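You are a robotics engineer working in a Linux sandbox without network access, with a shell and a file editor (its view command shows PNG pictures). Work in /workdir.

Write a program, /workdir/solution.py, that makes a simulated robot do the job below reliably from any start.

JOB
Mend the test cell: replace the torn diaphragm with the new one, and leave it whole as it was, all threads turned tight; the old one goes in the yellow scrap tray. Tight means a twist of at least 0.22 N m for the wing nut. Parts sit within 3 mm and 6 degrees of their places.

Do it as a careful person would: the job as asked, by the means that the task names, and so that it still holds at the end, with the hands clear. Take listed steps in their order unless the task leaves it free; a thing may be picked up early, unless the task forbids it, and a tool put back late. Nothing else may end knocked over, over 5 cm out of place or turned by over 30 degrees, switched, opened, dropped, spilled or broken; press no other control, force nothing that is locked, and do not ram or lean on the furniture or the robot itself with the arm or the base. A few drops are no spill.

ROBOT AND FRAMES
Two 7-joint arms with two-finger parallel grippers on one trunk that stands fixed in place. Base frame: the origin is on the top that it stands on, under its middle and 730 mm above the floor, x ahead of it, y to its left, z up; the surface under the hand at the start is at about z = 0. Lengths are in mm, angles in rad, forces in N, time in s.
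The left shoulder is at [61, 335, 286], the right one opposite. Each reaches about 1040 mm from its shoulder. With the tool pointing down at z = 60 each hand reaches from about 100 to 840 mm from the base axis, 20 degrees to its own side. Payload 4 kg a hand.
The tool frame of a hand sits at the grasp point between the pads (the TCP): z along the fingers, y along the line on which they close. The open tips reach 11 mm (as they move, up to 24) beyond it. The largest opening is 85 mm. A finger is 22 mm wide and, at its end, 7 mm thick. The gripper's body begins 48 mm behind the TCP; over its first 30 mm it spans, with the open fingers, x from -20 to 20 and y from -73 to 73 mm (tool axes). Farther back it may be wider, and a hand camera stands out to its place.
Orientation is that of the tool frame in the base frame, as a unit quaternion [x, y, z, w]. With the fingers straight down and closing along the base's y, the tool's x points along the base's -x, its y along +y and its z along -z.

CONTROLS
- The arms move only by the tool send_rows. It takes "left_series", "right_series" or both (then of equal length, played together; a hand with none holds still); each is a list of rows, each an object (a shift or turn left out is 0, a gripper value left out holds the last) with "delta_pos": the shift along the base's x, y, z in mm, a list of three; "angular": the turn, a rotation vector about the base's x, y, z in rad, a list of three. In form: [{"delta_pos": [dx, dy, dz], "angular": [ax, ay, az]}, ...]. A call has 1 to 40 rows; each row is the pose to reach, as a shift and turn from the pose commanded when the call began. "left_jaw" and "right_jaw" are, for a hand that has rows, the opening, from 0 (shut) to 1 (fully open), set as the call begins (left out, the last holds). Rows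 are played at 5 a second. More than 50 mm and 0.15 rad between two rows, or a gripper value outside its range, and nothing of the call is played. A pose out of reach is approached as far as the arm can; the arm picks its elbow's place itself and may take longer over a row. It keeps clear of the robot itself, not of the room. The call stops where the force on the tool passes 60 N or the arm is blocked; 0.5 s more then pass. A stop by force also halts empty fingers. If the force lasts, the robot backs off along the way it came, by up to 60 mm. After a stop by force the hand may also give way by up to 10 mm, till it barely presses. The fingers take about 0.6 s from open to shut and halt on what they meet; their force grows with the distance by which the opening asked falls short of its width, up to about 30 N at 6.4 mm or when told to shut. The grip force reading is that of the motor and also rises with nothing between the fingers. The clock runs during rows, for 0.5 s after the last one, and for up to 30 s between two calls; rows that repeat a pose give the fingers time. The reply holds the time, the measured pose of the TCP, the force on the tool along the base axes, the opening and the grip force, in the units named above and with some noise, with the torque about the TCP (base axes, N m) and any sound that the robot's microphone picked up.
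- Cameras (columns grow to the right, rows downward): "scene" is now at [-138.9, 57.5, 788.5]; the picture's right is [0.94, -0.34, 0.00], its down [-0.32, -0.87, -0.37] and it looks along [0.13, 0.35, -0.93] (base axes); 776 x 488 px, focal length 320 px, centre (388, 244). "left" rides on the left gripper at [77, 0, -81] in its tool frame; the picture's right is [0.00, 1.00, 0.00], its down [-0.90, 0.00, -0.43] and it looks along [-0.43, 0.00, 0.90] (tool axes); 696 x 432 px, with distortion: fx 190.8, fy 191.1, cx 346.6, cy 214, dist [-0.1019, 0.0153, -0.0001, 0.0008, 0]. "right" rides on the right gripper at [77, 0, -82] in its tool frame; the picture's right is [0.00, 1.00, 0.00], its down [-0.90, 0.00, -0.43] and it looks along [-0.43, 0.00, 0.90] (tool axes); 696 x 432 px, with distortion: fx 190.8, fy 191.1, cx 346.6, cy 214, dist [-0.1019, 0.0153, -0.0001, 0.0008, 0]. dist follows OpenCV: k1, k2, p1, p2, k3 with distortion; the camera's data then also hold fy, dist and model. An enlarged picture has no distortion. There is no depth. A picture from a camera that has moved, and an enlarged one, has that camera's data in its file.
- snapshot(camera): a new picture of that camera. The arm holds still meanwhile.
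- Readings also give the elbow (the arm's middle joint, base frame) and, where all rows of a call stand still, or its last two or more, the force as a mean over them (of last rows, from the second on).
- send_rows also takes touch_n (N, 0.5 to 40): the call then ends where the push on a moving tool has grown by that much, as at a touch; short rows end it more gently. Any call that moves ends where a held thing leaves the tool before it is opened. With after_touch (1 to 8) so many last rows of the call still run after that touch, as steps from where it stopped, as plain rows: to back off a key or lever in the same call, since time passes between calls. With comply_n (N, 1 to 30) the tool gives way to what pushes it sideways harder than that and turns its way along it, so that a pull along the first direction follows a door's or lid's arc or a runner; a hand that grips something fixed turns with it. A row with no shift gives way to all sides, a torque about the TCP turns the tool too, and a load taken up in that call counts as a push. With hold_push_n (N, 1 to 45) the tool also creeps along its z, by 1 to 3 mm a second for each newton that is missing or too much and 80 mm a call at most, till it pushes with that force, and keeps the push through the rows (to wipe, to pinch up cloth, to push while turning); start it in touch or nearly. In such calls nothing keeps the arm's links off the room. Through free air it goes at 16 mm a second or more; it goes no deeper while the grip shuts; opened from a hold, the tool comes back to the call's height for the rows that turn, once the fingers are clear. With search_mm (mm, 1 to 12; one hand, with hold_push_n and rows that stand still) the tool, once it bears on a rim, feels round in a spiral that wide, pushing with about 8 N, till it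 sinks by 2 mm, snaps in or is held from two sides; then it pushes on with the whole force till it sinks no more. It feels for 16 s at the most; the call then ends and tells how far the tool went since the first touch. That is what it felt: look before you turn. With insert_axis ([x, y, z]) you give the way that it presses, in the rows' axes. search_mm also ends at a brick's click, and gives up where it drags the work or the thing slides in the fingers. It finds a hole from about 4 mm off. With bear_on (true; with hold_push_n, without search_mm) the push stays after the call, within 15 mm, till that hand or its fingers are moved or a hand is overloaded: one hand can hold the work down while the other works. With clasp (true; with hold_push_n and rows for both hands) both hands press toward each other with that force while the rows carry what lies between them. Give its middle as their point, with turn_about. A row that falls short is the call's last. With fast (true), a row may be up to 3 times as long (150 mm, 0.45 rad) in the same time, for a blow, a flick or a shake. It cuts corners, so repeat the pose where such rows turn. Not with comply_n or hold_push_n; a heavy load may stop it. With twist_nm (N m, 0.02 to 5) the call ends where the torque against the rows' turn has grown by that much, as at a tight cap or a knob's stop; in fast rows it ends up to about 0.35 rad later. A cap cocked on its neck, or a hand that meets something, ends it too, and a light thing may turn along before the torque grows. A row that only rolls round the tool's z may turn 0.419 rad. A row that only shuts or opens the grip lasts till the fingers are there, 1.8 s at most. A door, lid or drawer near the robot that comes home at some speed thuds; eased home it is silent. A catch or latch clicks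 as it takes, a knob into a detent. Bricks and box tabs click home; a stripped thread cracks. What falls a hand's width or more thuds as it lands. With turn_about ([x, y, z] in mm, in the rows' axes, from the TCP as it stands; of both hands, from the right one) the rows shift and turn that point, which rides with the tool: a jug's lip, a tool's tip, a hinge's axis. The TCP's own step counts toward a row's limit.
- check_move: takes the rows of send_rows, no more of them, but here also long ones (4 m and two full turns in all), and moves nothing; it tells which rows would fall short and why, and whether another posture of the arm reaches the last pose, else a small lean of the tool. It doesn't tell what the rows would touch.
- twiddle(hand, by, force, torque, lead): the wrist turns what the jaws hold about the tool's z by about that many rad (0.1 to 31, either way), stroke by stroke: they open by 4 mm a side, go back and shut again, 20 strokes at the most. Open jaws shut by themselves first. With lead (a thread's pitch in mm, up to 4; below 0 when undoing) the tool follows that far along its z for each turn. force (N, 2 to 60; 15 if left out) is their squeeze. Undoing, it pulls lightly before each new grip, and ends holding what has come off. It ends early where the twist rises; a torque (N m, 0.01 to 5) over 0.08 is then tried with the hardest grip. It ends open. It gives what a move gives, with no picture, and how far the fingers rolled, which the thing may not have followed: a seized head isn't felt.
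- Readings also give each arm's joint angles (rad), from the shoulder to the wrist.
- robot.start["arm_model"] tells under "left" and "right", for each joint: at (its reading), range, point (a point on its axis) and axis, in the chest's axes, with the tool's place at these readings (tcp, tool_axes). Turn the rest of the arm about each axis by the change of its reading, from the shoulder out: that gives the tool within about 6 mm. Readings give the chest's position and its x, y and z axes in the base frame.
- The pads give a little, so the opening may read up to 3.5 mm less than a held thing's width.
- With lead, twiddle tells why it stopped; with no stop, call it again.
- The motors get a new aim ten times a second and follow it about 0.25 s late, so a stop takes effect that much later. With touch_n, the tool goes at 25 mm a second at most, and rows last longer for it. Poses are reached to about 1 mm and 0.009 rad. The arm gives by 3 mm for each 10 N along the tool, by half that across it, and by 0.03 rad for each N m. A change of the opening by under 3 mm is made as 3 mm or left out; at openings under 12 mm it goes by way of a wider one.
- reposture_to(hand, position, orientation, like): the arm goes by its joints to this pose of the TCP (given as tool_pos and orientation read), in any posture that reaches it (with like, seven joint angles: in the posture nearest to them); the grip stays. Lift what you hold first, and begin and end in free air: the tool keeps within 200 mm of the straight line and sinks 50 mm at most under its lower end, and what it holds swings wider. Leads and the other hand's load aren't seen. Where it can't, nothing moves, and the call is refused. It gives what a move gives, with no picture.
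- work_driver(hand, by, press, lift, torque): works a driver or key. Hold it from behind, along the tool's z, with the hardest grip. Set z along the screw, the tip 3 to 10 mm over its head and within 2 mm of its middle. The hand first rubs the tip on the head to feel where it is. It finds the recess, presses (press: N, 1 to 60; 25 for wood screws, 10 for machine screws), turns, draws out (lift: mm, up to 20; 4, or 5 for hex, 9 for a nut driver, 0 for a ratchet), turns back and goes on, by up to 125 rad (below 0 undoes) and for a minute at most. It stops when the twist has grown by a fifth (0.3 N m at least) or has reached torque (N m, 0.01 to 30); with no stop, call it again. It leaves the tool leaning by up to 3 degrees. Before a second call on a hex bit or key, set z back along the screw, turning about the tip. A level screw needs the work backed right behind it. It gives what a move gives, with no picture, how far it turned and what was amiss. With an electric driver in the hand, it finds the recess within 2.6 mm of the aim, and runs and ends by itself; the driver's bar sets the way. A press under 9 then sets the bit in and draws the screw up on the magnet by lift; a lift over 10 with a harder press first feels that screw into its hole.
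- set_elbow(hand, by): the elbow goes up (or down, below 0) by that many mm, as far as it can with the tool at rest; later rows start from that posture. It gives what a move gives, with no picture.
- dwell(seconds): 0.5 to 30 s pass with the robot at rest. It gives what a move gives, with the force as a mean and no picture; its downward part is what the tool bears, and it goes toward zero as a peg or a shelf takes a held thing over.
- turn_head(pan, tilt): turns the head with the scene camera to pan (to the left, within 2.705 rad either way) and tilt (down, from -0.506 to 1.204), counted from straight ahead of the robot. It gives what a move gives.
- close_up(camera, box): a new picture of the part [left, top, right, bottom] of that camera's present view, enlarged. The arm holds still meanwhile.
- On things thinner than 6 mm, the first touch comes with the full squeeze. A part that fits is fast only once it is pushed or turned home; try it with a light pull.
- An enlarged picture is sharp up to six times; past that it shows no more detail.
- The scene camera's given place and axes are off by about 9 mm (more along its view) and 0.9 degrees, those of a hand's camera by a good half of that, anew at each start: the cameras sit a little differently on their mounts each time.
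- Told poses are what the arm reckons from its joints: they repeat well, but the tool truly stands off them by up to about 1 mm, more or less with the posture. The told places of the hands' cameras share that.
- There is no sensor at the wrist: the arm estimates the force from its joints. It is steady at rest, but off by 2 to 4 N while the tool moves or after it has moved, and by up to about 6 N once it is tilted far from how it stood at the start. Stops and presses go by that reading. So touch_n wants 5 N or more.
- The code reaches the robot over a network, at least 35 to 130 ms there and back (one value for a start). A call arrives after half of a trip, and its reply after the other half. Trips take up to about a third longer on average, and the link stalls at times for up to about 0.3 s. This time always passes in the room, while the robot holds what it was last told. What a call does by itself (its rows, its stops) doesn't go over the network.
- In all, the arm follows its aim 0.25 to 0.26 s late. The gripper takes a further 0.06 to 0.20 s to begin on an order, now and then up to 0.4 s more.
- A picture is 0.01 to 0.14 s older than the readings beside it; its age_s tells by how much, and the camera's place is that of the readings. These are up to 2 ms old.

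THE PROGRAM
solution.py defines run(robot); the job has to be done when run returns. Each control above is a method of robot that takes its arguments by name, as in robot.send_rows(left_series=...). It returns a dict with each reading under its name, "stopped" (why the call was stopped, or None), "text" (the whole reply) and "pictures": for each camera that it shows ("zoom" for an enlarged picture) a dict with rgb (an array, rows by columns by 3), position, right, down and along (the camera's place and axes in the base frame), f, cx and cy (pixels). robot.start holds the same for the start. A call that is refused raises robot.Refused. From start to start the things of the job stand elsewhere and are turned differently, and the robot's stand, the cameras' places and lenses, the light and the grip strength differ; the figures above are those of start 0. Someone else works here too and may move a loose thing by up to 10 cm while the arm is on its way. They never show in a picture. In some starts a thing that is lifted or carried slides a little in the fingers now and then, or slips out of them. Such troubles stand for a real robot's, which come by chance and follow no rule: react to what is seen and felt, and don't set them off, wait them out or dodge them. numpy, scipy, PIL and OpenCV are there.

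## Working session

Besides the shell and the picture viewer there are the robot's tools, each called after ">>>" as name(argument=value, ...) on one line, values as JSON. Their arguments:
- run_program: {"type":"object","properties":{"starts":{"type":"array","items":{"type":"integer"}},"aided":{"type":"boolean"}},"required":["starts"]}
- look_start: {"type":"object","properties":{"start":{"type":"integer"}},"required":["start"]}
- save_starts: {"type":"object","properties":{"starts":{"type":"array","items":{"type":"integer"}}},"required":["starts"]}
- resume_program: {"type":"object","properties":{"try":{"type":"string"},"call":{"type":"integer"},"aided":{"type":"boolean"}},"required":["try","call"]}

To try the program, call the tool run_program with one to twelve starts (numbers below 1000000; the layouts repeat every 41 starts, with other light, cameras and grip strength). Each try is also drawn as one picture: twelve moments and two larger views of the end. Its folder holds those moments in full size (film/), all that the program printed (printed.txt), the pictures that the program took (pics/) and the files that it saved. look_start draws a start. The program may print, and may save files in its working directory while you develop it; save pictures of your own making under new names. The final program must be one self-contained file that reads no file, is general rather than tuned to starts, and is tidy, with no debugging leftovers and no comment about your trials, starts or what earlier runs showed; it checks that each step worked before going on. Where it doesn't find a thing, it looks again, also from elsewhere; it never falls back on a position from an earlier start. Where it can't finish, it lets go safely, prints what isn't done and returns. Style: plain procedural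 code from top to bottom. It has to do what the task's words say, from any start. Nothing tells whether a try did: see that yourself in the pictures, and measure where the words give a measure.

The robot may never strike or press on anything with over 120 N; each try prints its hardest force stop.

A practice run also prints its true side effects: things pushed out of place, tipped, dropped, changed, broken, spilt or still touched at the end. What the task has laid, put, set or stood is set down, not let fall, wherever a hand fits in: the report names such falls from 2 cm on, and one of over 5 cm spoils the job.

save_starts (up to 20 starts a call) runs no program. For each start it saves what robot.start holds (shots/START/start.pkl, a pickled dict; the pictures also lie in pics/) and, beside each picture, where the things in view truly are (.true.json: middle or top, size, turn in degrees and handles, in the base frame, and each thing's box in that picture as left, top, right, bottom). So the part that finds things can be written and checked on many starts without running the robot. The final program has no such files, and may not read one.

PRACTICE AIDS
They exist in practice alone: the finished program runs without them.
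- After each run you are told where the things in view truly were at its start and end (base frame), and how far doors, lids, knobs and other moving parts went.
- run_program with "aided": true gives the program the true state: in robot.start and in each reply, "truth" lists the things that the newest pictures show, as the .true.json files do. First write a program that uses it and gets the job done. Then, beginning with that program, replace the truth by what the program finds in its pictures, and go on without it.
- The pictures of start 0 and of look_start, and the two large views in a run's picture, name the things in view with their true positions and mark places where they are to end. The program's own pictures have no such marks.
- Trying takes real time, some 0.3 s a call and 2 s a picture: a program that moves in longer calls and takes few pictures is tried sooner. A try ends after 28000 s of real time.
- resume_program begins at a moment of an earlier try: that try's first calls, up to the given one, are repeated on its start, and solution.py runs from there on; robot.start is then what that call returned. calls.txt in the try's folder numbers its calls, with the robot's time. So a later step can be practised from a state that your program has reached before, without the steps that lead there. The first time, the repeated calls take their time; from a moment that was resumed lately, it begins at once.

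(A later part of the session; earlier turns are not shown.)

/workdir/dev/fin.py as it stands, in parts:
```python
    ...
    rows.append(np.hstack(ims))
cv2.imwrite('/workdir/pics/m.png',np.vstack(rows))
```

View /workdir/pics/m1.png

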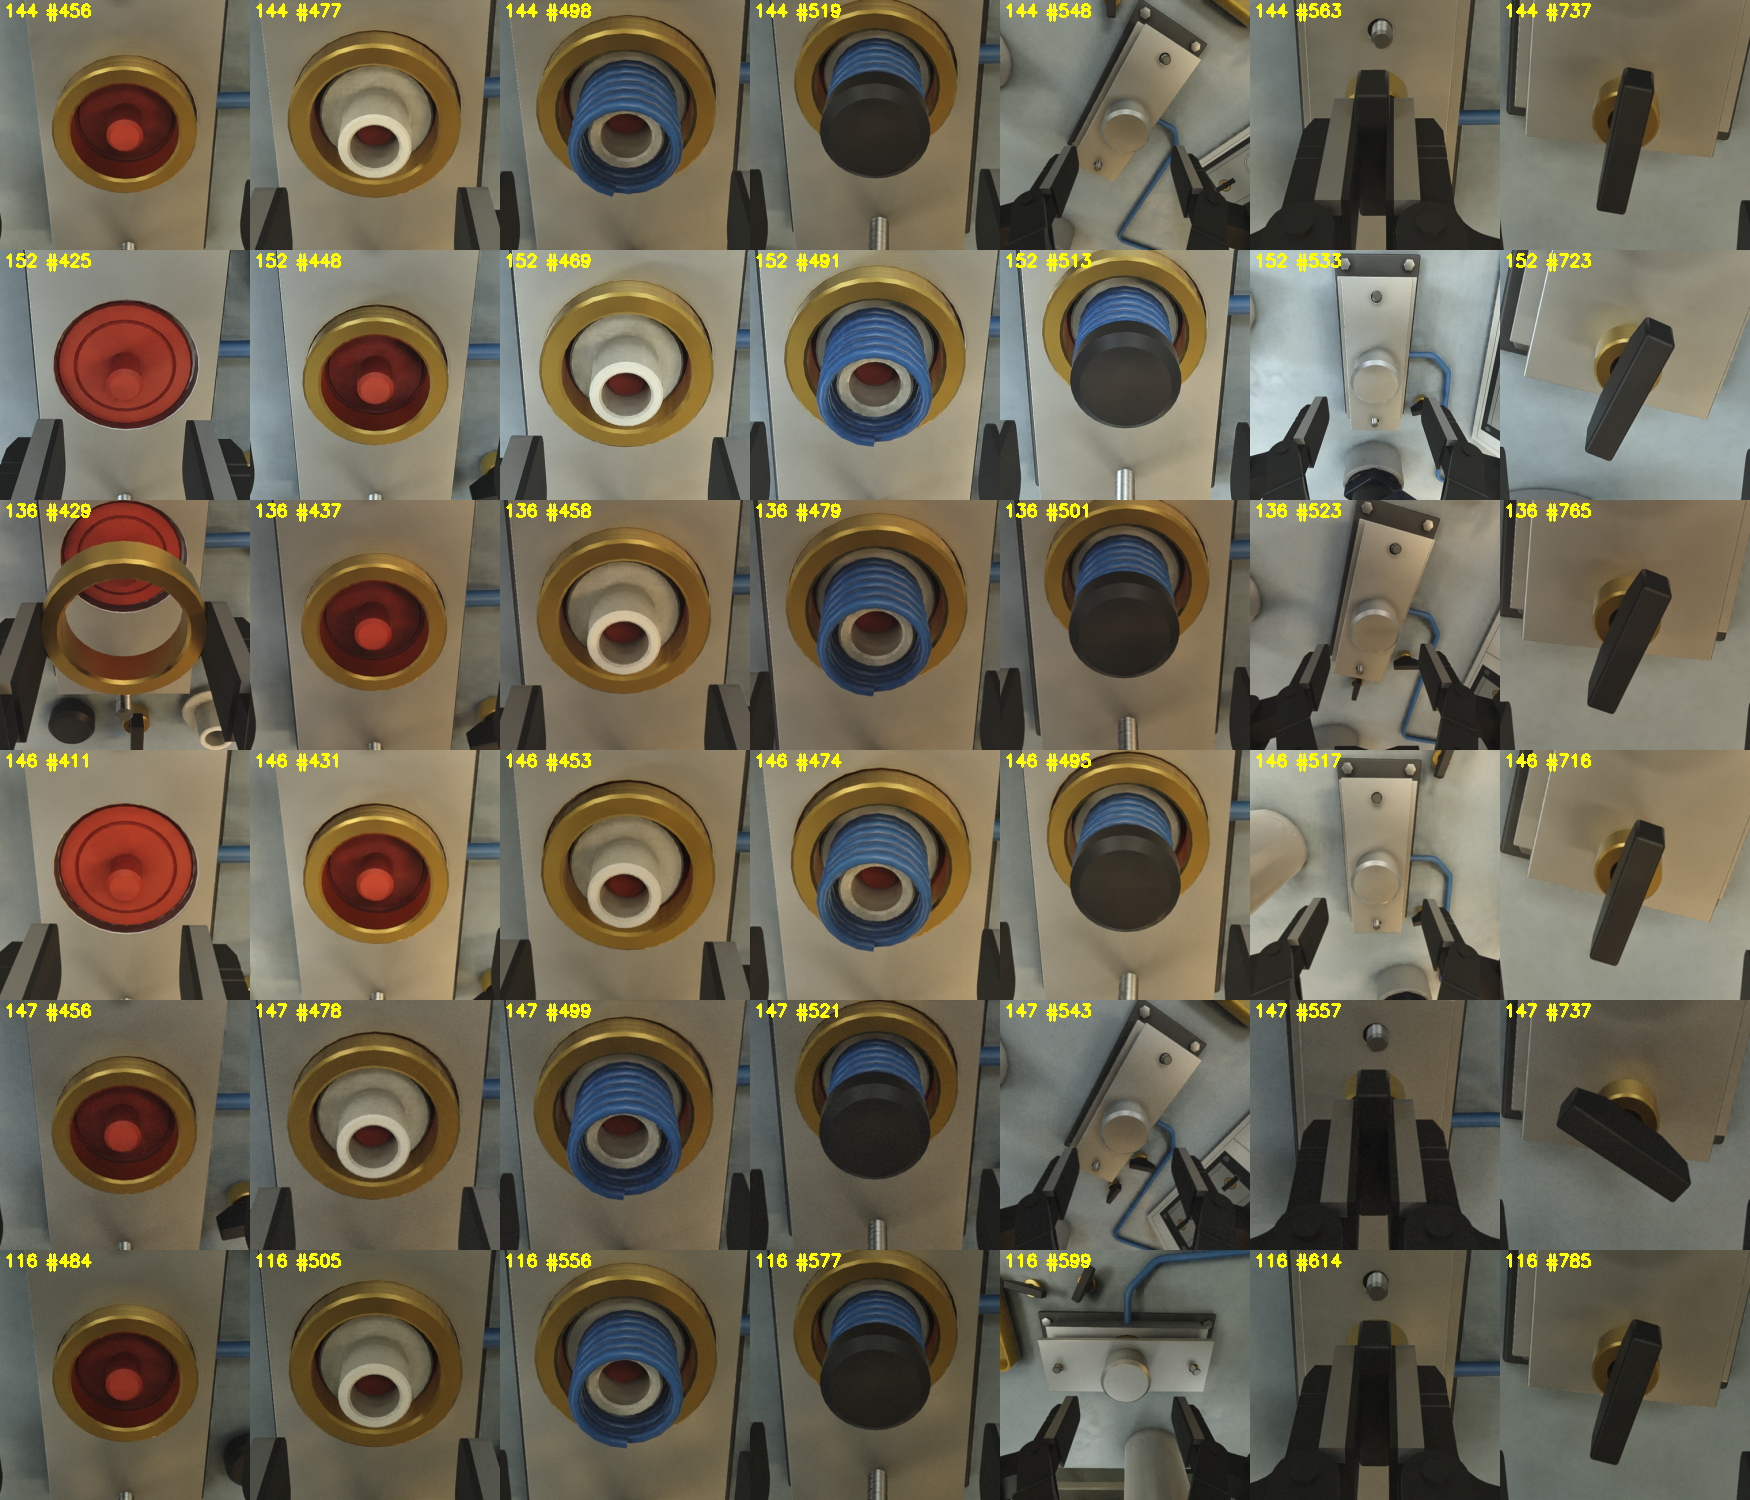

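View /workdir/pics/m2.png

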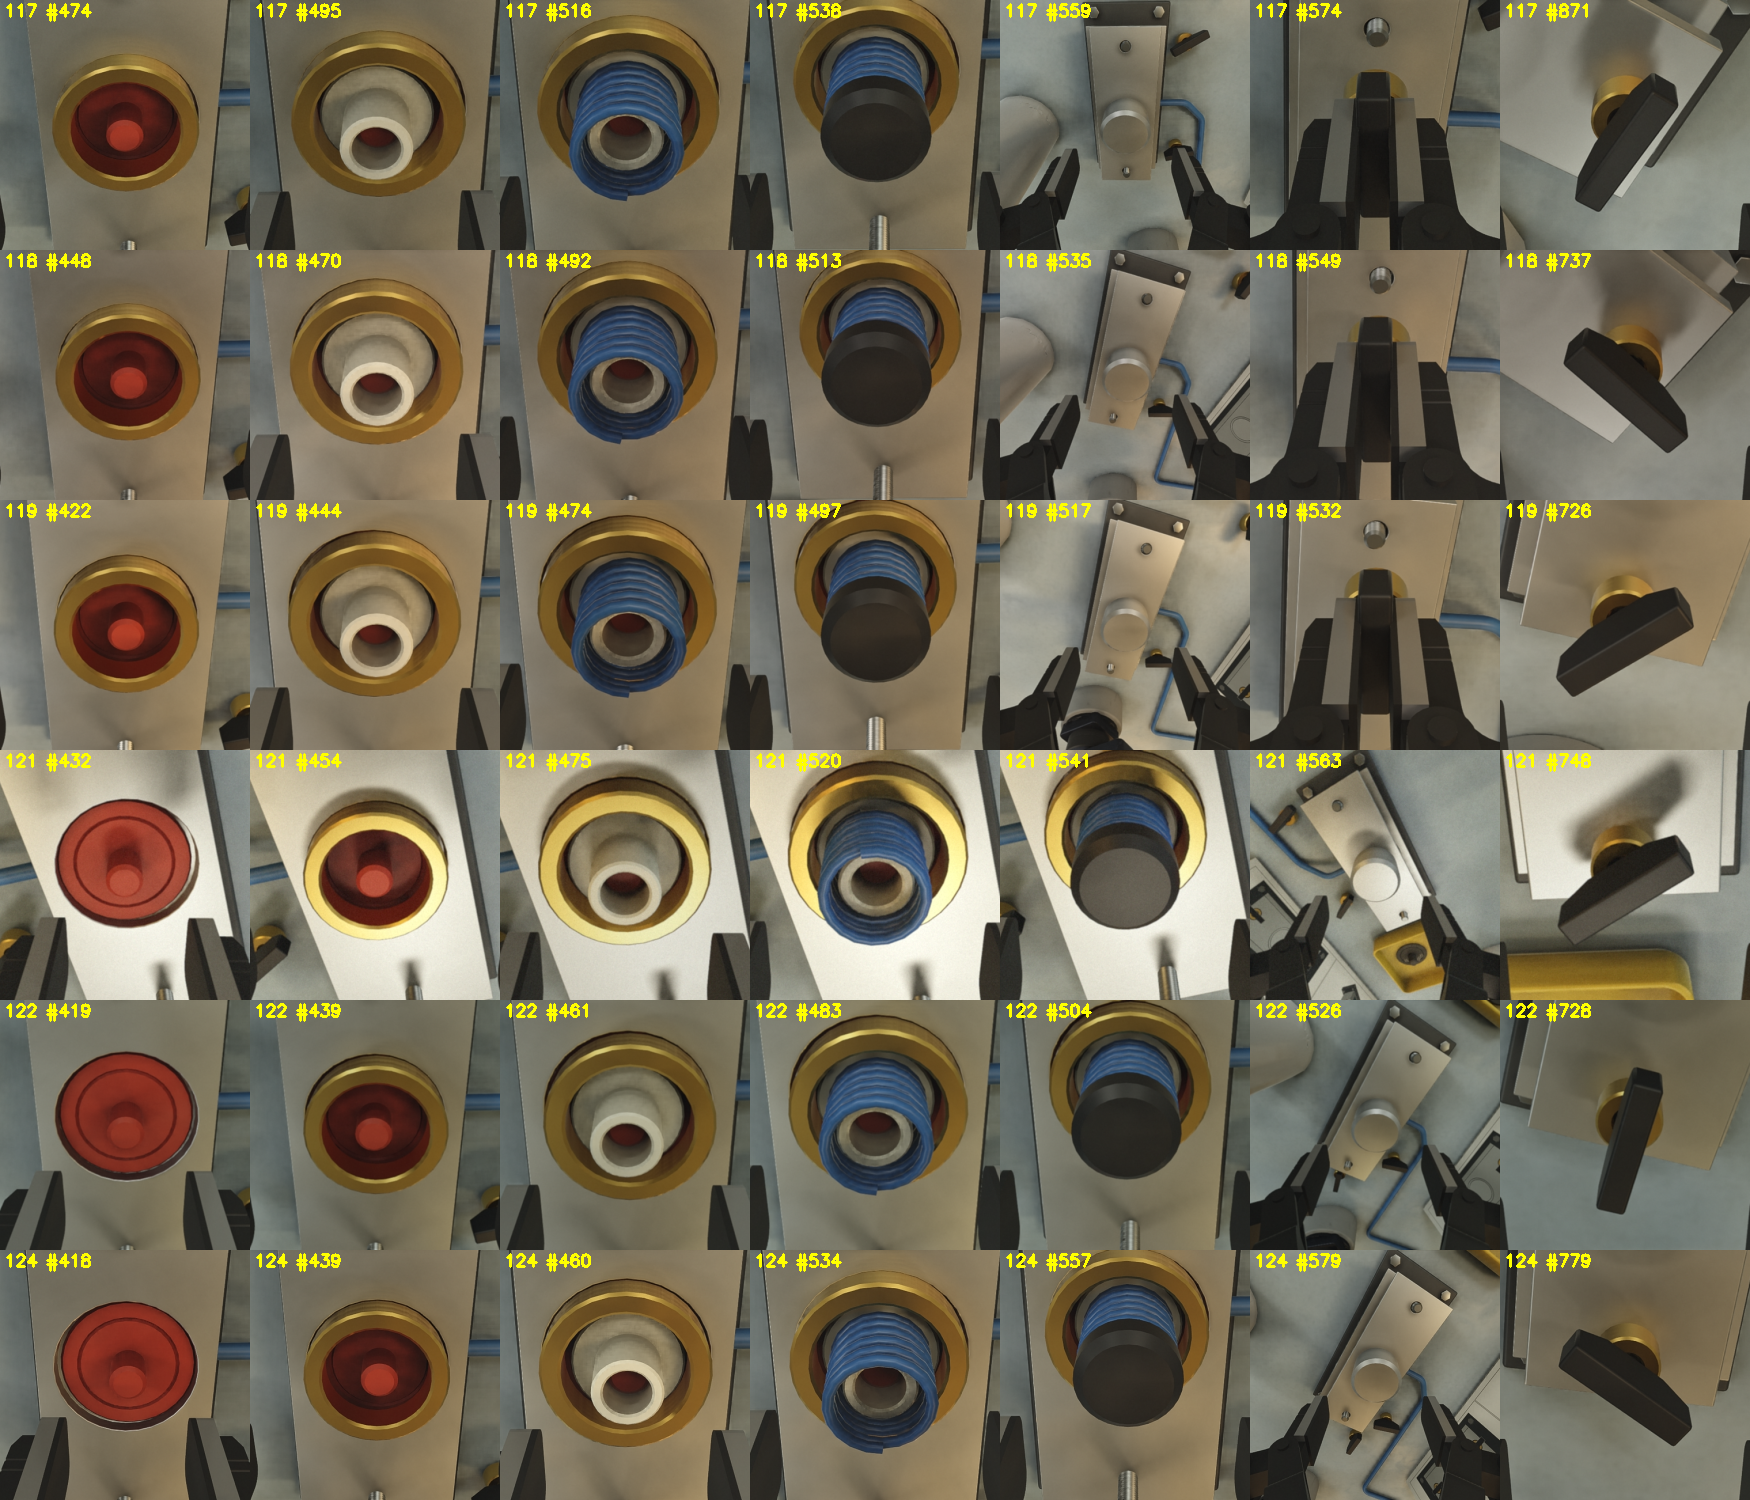

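```bash
cd /workdir; cat dev/vw.py; for s in 117 136 116 124 121; do echo == $s; cat runs/039_start$s/printed.txt; grep -E "close_up|snapshot|reposture|set_elbow" runs/039_start$s/calls.txt | awk '{printf "%s%s ", $1, substr($4,1,1)}'; echo; done; ls runs/039_start117/pics | tail -40 | tr '\n' ' '
```

```text
import sys
exec(open('/workdir/dev/off.py').read())
def ldv(p):
    d=pickle.load(open(p,'rb')); v=d['view']; v['rgb']=cv2.imdecode(v['rgb'],1); return d
if __name__=='__main__':
    ims=[]
    for n in sys.argv[2:]:
        p=glob.glob('/workdir/runs/%s/v%04d_*.pkl'%(sys.argv[1],int(n)))[0]
        v=ldv(p)['view']; print(p,v['rgb'].shape)
        ims.append(cv2.resize(v['rgb'],(500,500),interpolation=cv2.INTER_AREA))
    sheet(ims,3)
== 117
The test cell is mended and the torn diaphragm lies in the tray.
7s 8c 9r 12s 13c 16s 17c 20s 21c 24s 25c 28s 29c 32s 33c 36s 37c 94c 158c 164c 171c 176r 178c 238c 245c 252c 257r 261c 266c 270c 277c 282c 287c 292c 299c 303c 308c 312c 319c 324c 329c 333c 340c 344c 349c 353c 360c 368c 373c 377s 378c 385c 386s 393c 398c 402c 409c 414c 419c 423c 430c 435c 440c 444c 451c 455c 460c 464c 471c 475c 480c 485c 492c 497c 502c 506c 513c 518c 523c 527c 586r 590c 595c 599c 683c 704c 723c 741c 766c 800c 802c 814c 
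== 136
The test cell is mended and the torn diaphragm lies in the tray.
7s 8c 9r 12s 13c 16s 17c 20s 21c 24s 25c 28s 29c 32s 33c 36s 37c 56c 116c 122c 129c 134r 136c 202c 209c 216c 221r 225c 230c 234c 241c 246c 251c 255c 262c 266c 271c 275c 282c 286c 291c 295c 302c 307c 312c 316c 323c 329c 334c 338s 339s 340c 348c 349s 354r 359c 364c 368c 375c 379c 384c 388c 395c 400c 405c 409c 416c 420c 425c 429c 436c 440c 445c 450c 457c 462c 467c 471c 479c 484c 489c 493c 552r 556c 561c 565c 628c 638c 673c 698c 700c 712c 
== 116
The test cell is mended and the torn diaphragm lies in the tray.
7s 8c 9r 12s 13c 16s 17c 20s 21c 24s 25c 28s 29c 32s 33c 36s 37c 56c 116c 123c 130c 135r 137c 203c 209c 216c 221r 225c 230c 235c 242c 248c 253c 257c 264c 268c 273c 277c 284c 289c 294c 298c 305c 309c 314c 318c 325c 331c 336c 340s 341s 342c 350c 351s 356r 368s 369c 370c 386c 396s 397c 398c 405c 410c 414c 421c 425c 430c 434c 441c 446c 451c 455c 462c 467c 472c 476c 483c 490c 497c 504c 511c 515c 520c 525c 532c 536c 541c 546c 553c 559c 564c 568c 627r 631c 636c 640c 705c 718c 720c 732c 
== 124
The test cell is mended and the torn diaphragm lies in the tray.
7s 8c 9r 12s 13c 16s 17c 20s 21c 24s 25c 28s 29c 32s 33c 36s 37c 56c 116c 122c 129c 134r 136c 202c 209c 216c 221r 225c 230c 234c 241c 246c 251c 256c 263c 267c 272c 276c 283c 288c 293c 297c 304c 308c 313c 317c 324c 330c 335c 339s 340s 341c 348c 349s 354r 359c 364c 368c 375c 379c 384c 388c 395c 400c 405c 409c 416c 421c 426c 430c 437c 444c 451c 458c 465c 472c 479c 487c 492c 497c 502c 509c 514c 519c 523c 531c 536c 541c 545c 604r 609c 614c 618c 680c 708c 710c 723c 
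== 121
The test cell is mended and the torn diaphragm lies in the tray.
7s 8c 9r 12s 13c 16s 17c 20s 21c 24s 25c 28s 29c 32s 33c 36s 37c 56c 122c 129c 136c 141c 207c 213c 220c 224c 229c 233c 240c 245r 249c 254c 259c 266c 273c 278c 282c 289c 297c 302c 306c 313c 317c 322c 326c 333c 343c 348c 353s 354c 361c 362s 367r 371c 376c 380c 387c 392c 397c 401c 408c 413c 418c 422c 429c 434c 439c 443c 450c 457c 464c 472c 476c 481c 486c 493c 498c 503c 507c 514c 519c 524c 528c 587r 591c 596c 600c 662c 678c 680c 692c 
531_zoom.json 531_zoom.png 538_zoom.json 538_zoom.png 543_zoom.json 543_zoom.png 548_zoom.json 548_zoom.png 552_zoom.json 552_zoom.png 559_zoom.json 559_zoom.png 565_zoom.json 565_zoom.png 570_zoom.json 570_zoom.png 574_zoom.json 574_zoom.png 641_zoom.json 641_zoom.png 646_zoom.json 646_zoom.png 650_zoom.json 650_zoom.png 737_zoom.json 737_zoom.png 759_zoom.json 759_zoom.png 778_zoom.json 778_zoom.png 797_zoom.json 797_zoom.png 822_zoom.json 822_zoom.png 857_zoom.json 857_zoom.png 859_zoom.json 859_zoom.png 871_zoom.json 871_zoom.png 
```

```bash
cd /workdir; cat > dev/zs.py <<'PY'
"""zs.py rundir:from:to ... : one row of pictures each"""
import sys,glob,re,cv2,numpy as np
rows=[]
for a in sys.argv[1:]:
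    d,lo,hi=a.split(':'); ims=[]
    for p in sorted(glob.glob('/workdir/runs/%s/pics/*.png'%d),key=lambda p:int(re.findall(r'/(\d+)_[a-z]+\.png',p)[0])):
        n=int(re.findall(r'/(\d+)_[a-z]+\.png',p)[0])
        if int(lo)<=n<=int(hi):
            im=cv2.imread(p); h,w=im.shape[:2]; im=cv2.resize(im[:,(w-h)//2:(w+h)//2] if w>h else im,(200,200),interpolation=cv2.INTER_AREA)
            cv2.putText(im,'%s #%d'%(d[9:],n),(4,16),0,0.5,(0,255,255),2); ims.append(im)
    for i in range(0,len(ims),9):
        r=ims[i:i+9]; rows.append(np.hstack(r+[np.zeros((200,200,3),np.uint8)]*(9-len(r))))
cv2.imwrite('/workdir/pics/m.png',np.vstack(rows))
PY
python3 dev/zs.py 039_start117:650:871 039_start117:38:180 039_start136:610:770 039_start116:386:450 039_start116:510:556 039_start124:465:534 039_start121:480:520; sed -n 38,96p runs/039_start117/calls.txt | awk '{printf "%s:%s:%s ", $1,$2,substr($4,1,4)}'; echo; sed -n 660,816p runs/039_start117/calls.txt | awk '{printf "%s:%s:%s ", $1,$2,substr($4,1,4)}'
```

```text
38:86.8:chec 39:87.0:chec 40:87.1:chec 41:87.3:chec 42:87.4:chec 43:87.6:chec 44:87.7:chec 45:87.9:chec 46:88.1:chec 47:88.2:chec 48:88.4:chec 49:88.6:chec 50:88.8:chec 51:88.9:chec 52:89.1:chec 53:89.3:chec 54:89.4:chec 55:89.6:chec 56:89.7:chec 57:89.9:chec 58:90.1:chec 59:90.2:chec 60:90.4:chec 61:90.6:chec 62:90.7:chec 63:90.9:chec 64:91.1:chec 65:91.2:chec 66:91.4:chec 67:91.7:chec 68:91.9:chec 69:92.0:chec 70:92.2:chec 71:92.4:chec 72:92.6:chec 73:92.7:chec 74:92.9:chec 75:93.0:chec 76:93.2:chec 77:93.3:chec 78:93.5:chec 79:95.5:chec 80:95.7:chec 81:96.3:chec 82:96.5:chec 83:97.0:chec 84:97.2:chec 85:97.8:chec 86:97.9:chec 87:98.7:chec 88:98.8:chec 89:99.1:chec 90:99.2:chec 91:100.0:chec 92:100.1:chec 93:102.8:send 94:103.0:clos 95:104.7:send 96:105.9:send 
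660:1150.7:send 661:1151.8:send 662:1152.8:send 663:1154.0:send 664:1155.1:send 665:1156.1:send 666:1157.2:send 667:1158.2:send 668:1159.3:send 669:1160.3:send 670:1161.3:send 671:1162.4:send 672:1163.5:send 673:1164.5:send 674:1165.6:send 675:1166.6:send 676:1168.0:send 677:1172.7:send 678:1174.3:send 679:1176.6:send 680:1179.0:send 681:1180.6:send 682:1181.5:send 683:1181.6:clos 684:1183.9:send 685:1185.2:send 686:1186.8:send 687:1188.6:send 688:1190.0:send 689:1191.2:send 690:1192.2:send 691:1193.3:send 692:1194.4:send 693:1195.4:send 694:1196.4:send 695:1197.5:send 696:1198.5:send 697:1200.0:send 698:1204.7:send 699:1206.3:send 700:1207.7:send 701:1210.4:send 702:1211.2:send 703:1212.1:send 704:1212.3:clos 705:1213.8:send 706:1215.0:send 707:1216.5:send 708:1218.7:send 709:1220.2:send 710:1221.3:send 711:1222.3:send 712:1223.4:send 713:1224.4:send 714:1225.5:send 715:1226.5:send 716:1228.0:send 717:1232.7:send 718:1234.2:send 719:1235.6:send 720:1238.1:send 721:1238.9:send 722:1239.8:send 723:1240.0:clos 724:1241.3:send 725:1242.3:send 726:1243.8:send 727:1246.2:send 728:1247.6:send 729:1248.7:send 730:1249.8:send 731:1250.9:send 732:1251.9:send 733:1253.0:send 734:1254.5:send 735:1259.1:send 736:1260.8:send 737:1262.3:send 738:1264.7:send 739:1265.5:send 740:1266.4:send 741:1266.5:clos 742:1267.9:send 743:1268.9:send 744:1270.3:send 745:1273.0:send 746:1274.4:send 747:1275.5:send 748:1276.9:send 749:1281.6:send 750:1283.1:send 751:1284.5:send 752:1285.6:send 753:1286.7:send 754:1287.7:send 755:1288.7:send 756:1289.8:send 757:1290.8:send 758:1291.9:send 759:1292.9:send 760:1295.0:send 761:1296.6:send 762:1297.7:send 763:1299.0:send 764:1299.8:send 765:1302.4:send 766:1302.5:clos 767:1303.9:send 768:1305.2:send 769:1306.8:send 770:1309.0:send 771:1310.6:send 772:1313.5:send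 773:1314.5:send 774:1315.6:send 775:1316.6:send 776:1317.7:send 777:1318.7:send 778:1319.8:send 779:1321.5:send 780:1322.6:send 781:1323.8:send 782:1325.6:send 783:1326.7:send 784:1327.8:send 785:1328.9:send 786:1330.0:send 787:1331.0:send 788:1332.0:send 789:1333.1:send 790:1334.5:send 791:1339.3:send 792:1340.7:send 793:1342.2:send 794:1343.3:send 795:1344.3:send 796:1346.0:send 797:1347.0:send 798:1349.3:send 799:1350.1:send 800:1350.3:clos 801:1353.5:send 802:1353.7:clos 803:1355.2:send 804:1356.3:send 805:1357.7:send 806:1359.2:send 807:1360.6:send 808:1361.7:send 809:1362.8:send 810:1364.5:send 811:1365.5:send 812:1367.2:send 813:1368.1:send 814:1368.2:clos 815:1370.2:send 816:1371.4:send 
```

View /workdir/pics/m.png

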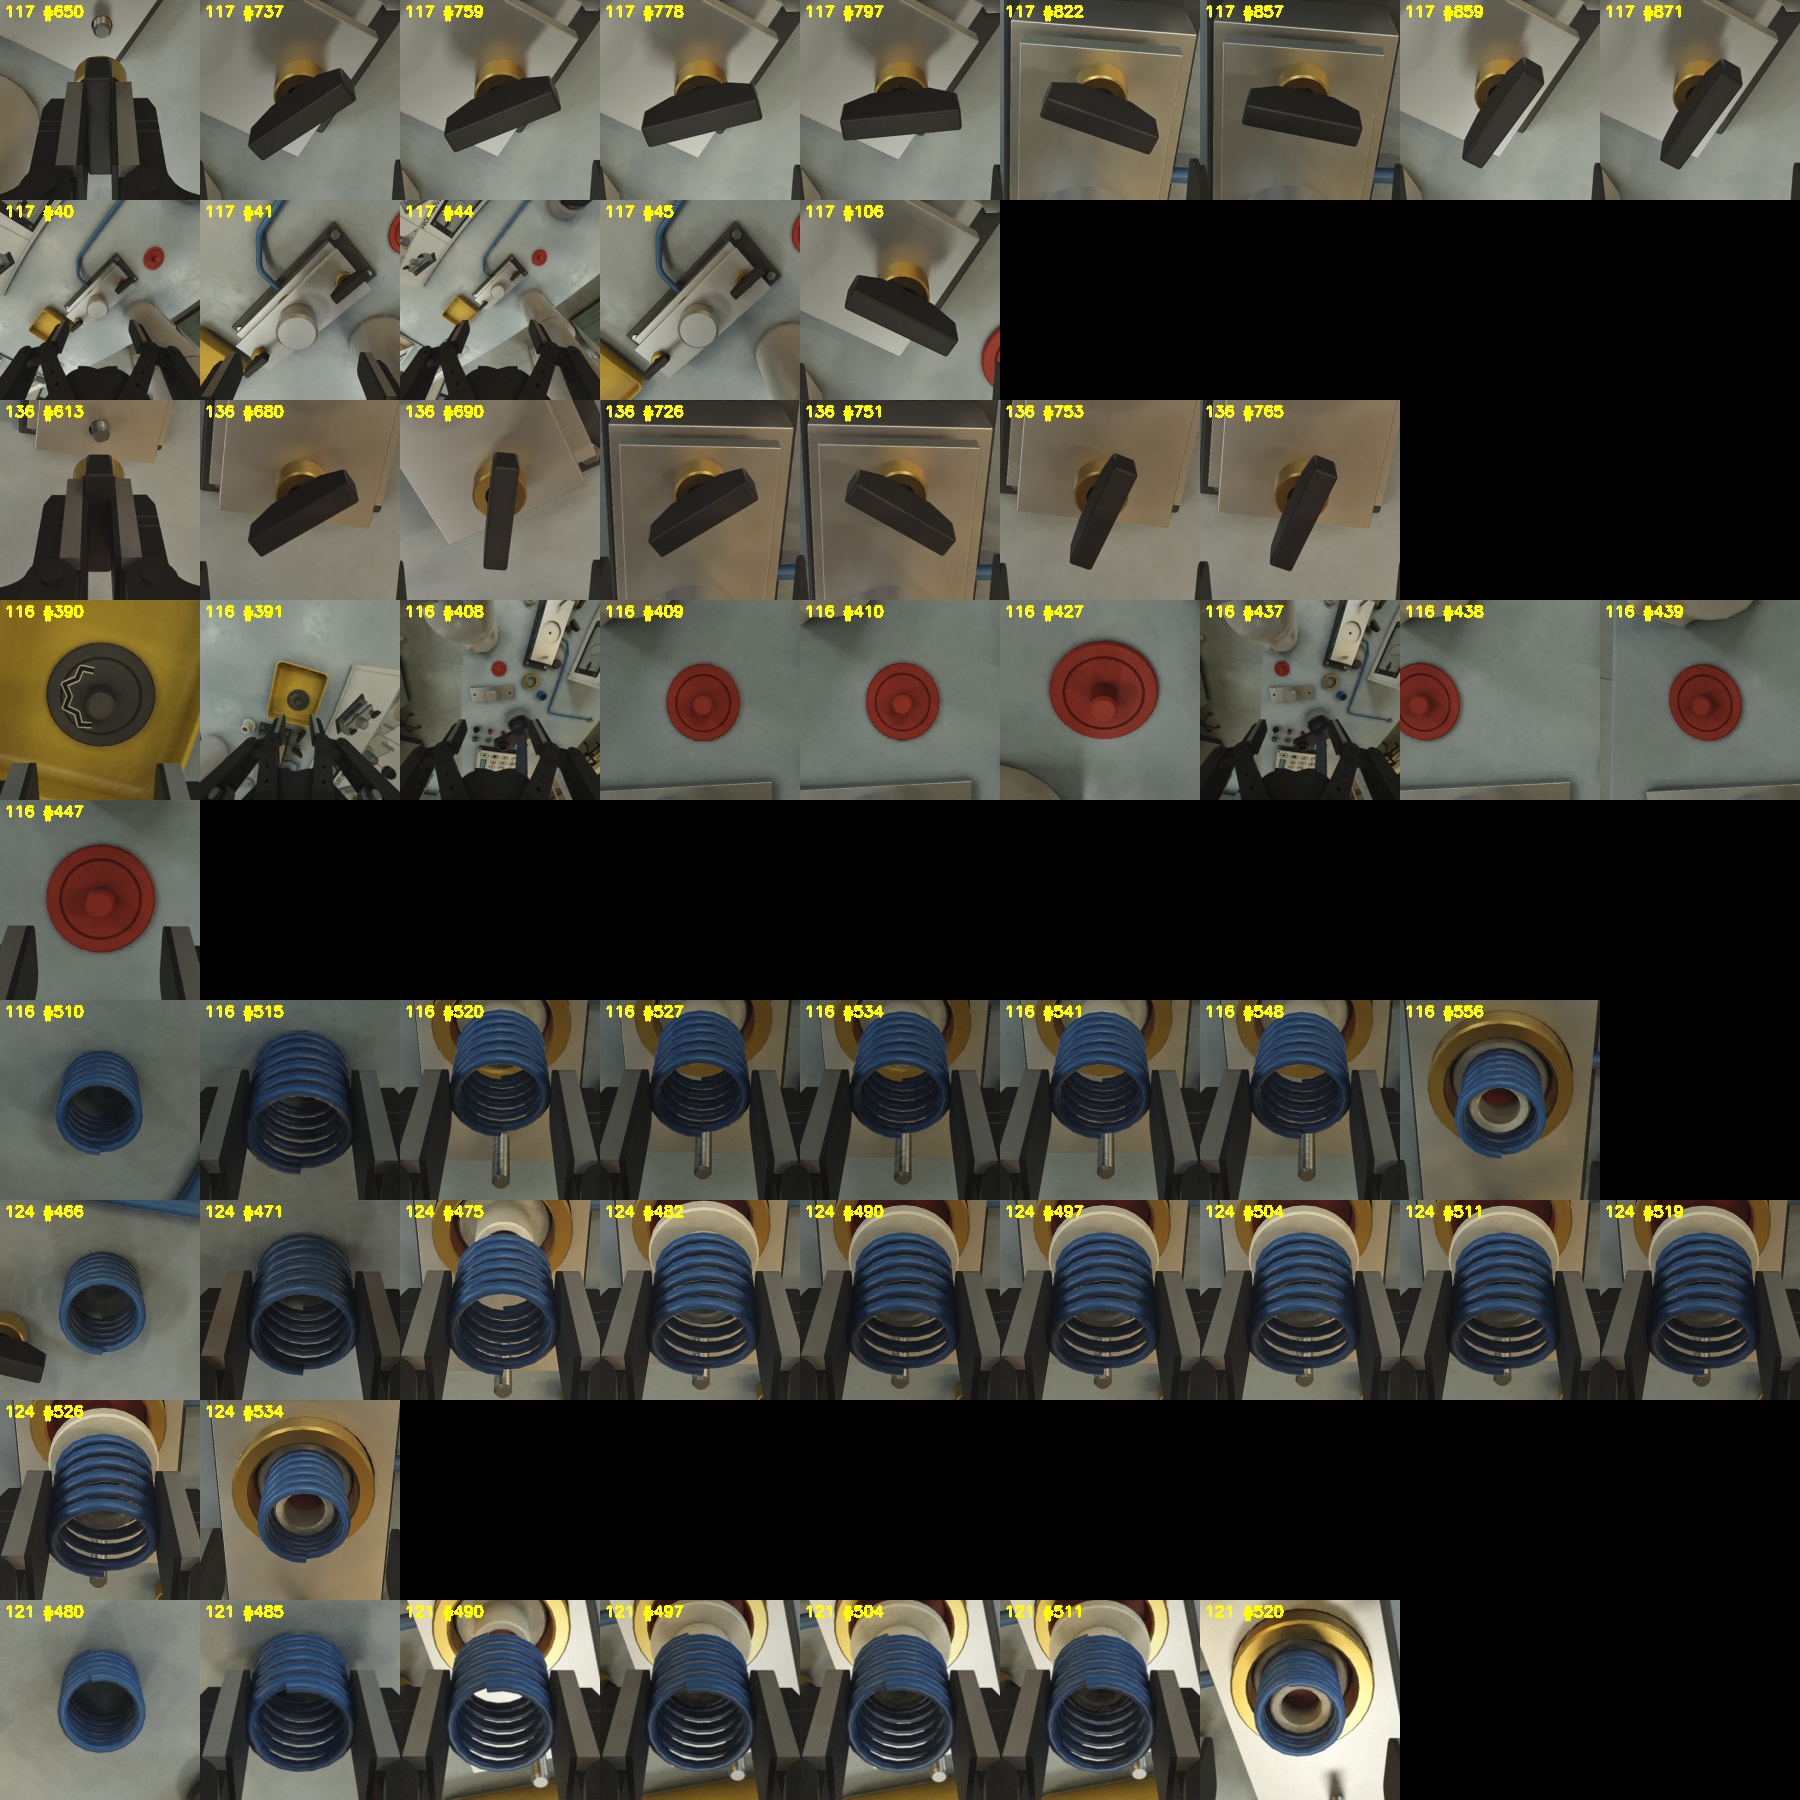

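```bash
cd /workdir; grep -n "start_thread\|run_down\|feels_tight\|reach_nut" runs/031_start76/log.txt | cut -c1-120 | tail -30; sed -n 596,662p runs/039_start117/calls.txt | awk '{printf "%s:%.1f:%s ", $1,$2-p,substr($4,1,4); p=$2}'; echo; sed -n 662,816p runs/039_start117/calls.txt | awk '{printf "%s:%.1f:%s ", $1,$2-p,substr($4,1,4); p=$2}'; ls runs/039_start117; grep -n -i "hardest\|force" runs/039_start117/*.txt | head
```

```text
155:  > reach_nut ['second wing nut'] #155
169:  < reach_nut ['second wing nut'] #167 False  checks 1 cpu 1.0
631: > start_thread ['second wing nut'] #506
658: < start_thread ['second wing nut'] #527 False  checks 3 cpu 1.0
659: > run_down ['second wing nut'] #527
707: < run_down ['second wing nut'] #574 False z 61.00 checks 0 cpu 0.3
708: > start_thread ['first wing nut'] #574
740: < start_thread ['first wing nut'] #599 False  checks 4 cpu 1.6
741: > run_down ['first wing nut'] #599
790:  > feels_tight ['first wing nut'] #647
799:  < feels_tight ['first wing nut'] #655 False  checks 0 cpu 0.1
801:  > feels_tight ['first wing nut'] #656
810:  < feels_tight ['first wing nut'] #664 False  checks 0 cpu 0.1
817:  > reach_nut ['first wing nut'] #670
825:  < reach_nut ['first wing nut'] #677 False  checks 0 cpu 0.9
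827:  > feels_tight ['first wing nut'] #678
830:  < feels_tight ['first wing nut'] #680 True  checks 0 cpu 0.0
834: < run_down ['first wing nut'] #683 False z 60.11 checks 0 cpu 1.6
835: > reach_nut ['second wing nut'] #683
843: < reach_nut ['second wing nut'] #690 False  checks 0 cpu 1.1
844: > run_down ['second wing nut'] #690
846:  > feels_tight ['second wing nut'] #691
855:  < feels_tight ['second wing nut'] #699 True  checks 0 cpu 0.1
859: < run_down ['second wing nut'] #702 False z 60.89 checks 0 cpu 0.1
861: > reach_nut ['first wing nut'] #703
869: < reach_nut ['first wing nut'] #710 False  checks 0 cpu 0.8
870: > run_down ['first wing nut'] #710
872:  > feels_tight ['first wing nut'] #711
875:  < feels_tight ['first wing nut'] #713 True  checks 0 cpu 0.0
879: < run_down ['first wing nut'] #716 False z 60.09 checks 0 cpu 0.0
596:980.4:send 597:0.2:chec 598:1.8:send 599:0.1:clos 600:1.6:send 601:1.1:send 602:1.0:send 603:2.6:send 604:2.6:send 605:0.9:send 606:0.8:send 607:2.3:send 608:4.7:send 609:1.5:send 610:5.1:send 611:1.4:send 612:4.7:send 613:1.4:send 614:4.7:send 615:1.5:send 616:4.6:send 617:1.5:send 618:4.7:send 619:1.4:send 620:4.7:send 621:1.6:send 622:4.7:send 623:1.4:send 624:4.7:send 625:1.5:send 626:4.6:send 627:1.5:send 628:4.7:send 629:1.8:send 630:4.7:send 631:1.5:send 632:4.6:send 633:1.5:send 634:5.4:send 635:1.5:send 636:4.7:send 637:1.6:send 638:5.5:send 639:1.4:send 640:4.7:send 641:1.7:send 642:6.3:send 643:1.4:send 644:4.7:send 645:1.7:send 646:4.7:send 647:1.4:send 648:4.7:send 649:1.6:send 650:4.7:send 651:1.4:send 652:4.7:send 653:1.5:send 654:3.1:send 655:1.0:send 656:1.1:send 657:1.0:send 658:1.1:send 659:1.0:send 660:1.0:send 661:1.1:send 662:1.0:send 
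662:1152.8:send 663:1.2:send 664:1.1:send 665:1.0:send 666:1.1:send 667:1.0:send 668:1.1:send 669:1.0:send 670:1.0:send 671:1.1:send 672:1.1:send 673:1.0:send 674:1.1:send 675:1.0:send 676:1.4:send 677:4.7:send 678:1.6:send 679:2.3:send 680:2.4:send 681:1.6:send 682:0.9:send 683:0.1:clos 684:2.3:send 685:1.3:send 686:1.6:send 687:1.8:send 688:1.4:send 689:1.2:send 690:1.0:send 691:1.1:send 692:1.1:send 693:1.0:send 694:1.0:send 695:1.1:send 696:1.0:send 697:1.5:send 698:4.7:send 699:1.6:send 700:1.4:send 701:2.7:send 702:0.8:send 703:0.9:send 704:0.2:clos 705:1.5:send 706:1.2:send 707:1.5:send 708:2.2:send 709:1.5:send 710:1.1:send 711:1.0:send 712:1.1:send 713:1.0:send 714:1.1:send 715:1.0:send 716:1.5:send 717:4.7:send 718:1.5:send 719:1.4:send 720:2.5:send 721:0.8:send 722:0.9:send 723:0.2:clos 724:1.3:send 725:1.0:send 726:1.5:send 727:2.4:send 728:1.4:send 729:1.1:send 730:1.1:send 731:1.1:send 732:1.0:send 733:1.1:send 734:1.5:send 735:4.6:send 736:1.7:send 737:1.5:send 738:2.4:send 739:0.8:send 740:0.9:send 741:0.1:clos 742:1.4:send 743:1.0:send 744:1.4:send 745:2.7:send 746:1.4:send 747:1.1:send 748:1.4:send 749:4.7:send 750:1.5:send 751:1.4:send 752:1.1:send 753:1.1:send 754:1.0:send 755:1.0:send 756:1.1:send 757:1.0:send 758:1.1:send 759:1.0:send 760:2.1:send 761:1.6:send 762:1.1:send 763:1.3:send 764:0.8:send 765:2.6:send 766:0.1:clos 767:1.4:send 768:1.3:send 769:1.6:send 770:2.2:send 771:1.6:send 772:2.9:send 773:1.0:send 774:1.1:send 775:1.0:send 776:1.1:send 777:1.0:send 778:1.1:send 779:1.7:send 780:1.1:send 781:1.2:send 782:1.8:send 783:1.1:send 784:1.1:send 785:1.1:send 786:1.1:send 787:1.0:send 788:1.0:send 789:1.1:send 790:1.4:send 791:4.8:send 792:1.4:send 793:1.5:send 794:1.1:send 795:1.0:send 796:1.7:send 797:1.0:send 798:2.3:send 799:0.8:send 800:0.2:clos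 801:3.2:send 802:0.2:clos 803:1.5:send 804:1.1:send 805:1.4:send 806:1.5:send 807:1.4:send 808:1.1:send 809:1.1:send 810:1.7:send 811:1.0:send 812:1.7:send 813:0.9:send 814:0.1:clos 815:2.0:send 816:1.2:send calls.txt
film
film.png
pics
printed.txt
solution.py
```

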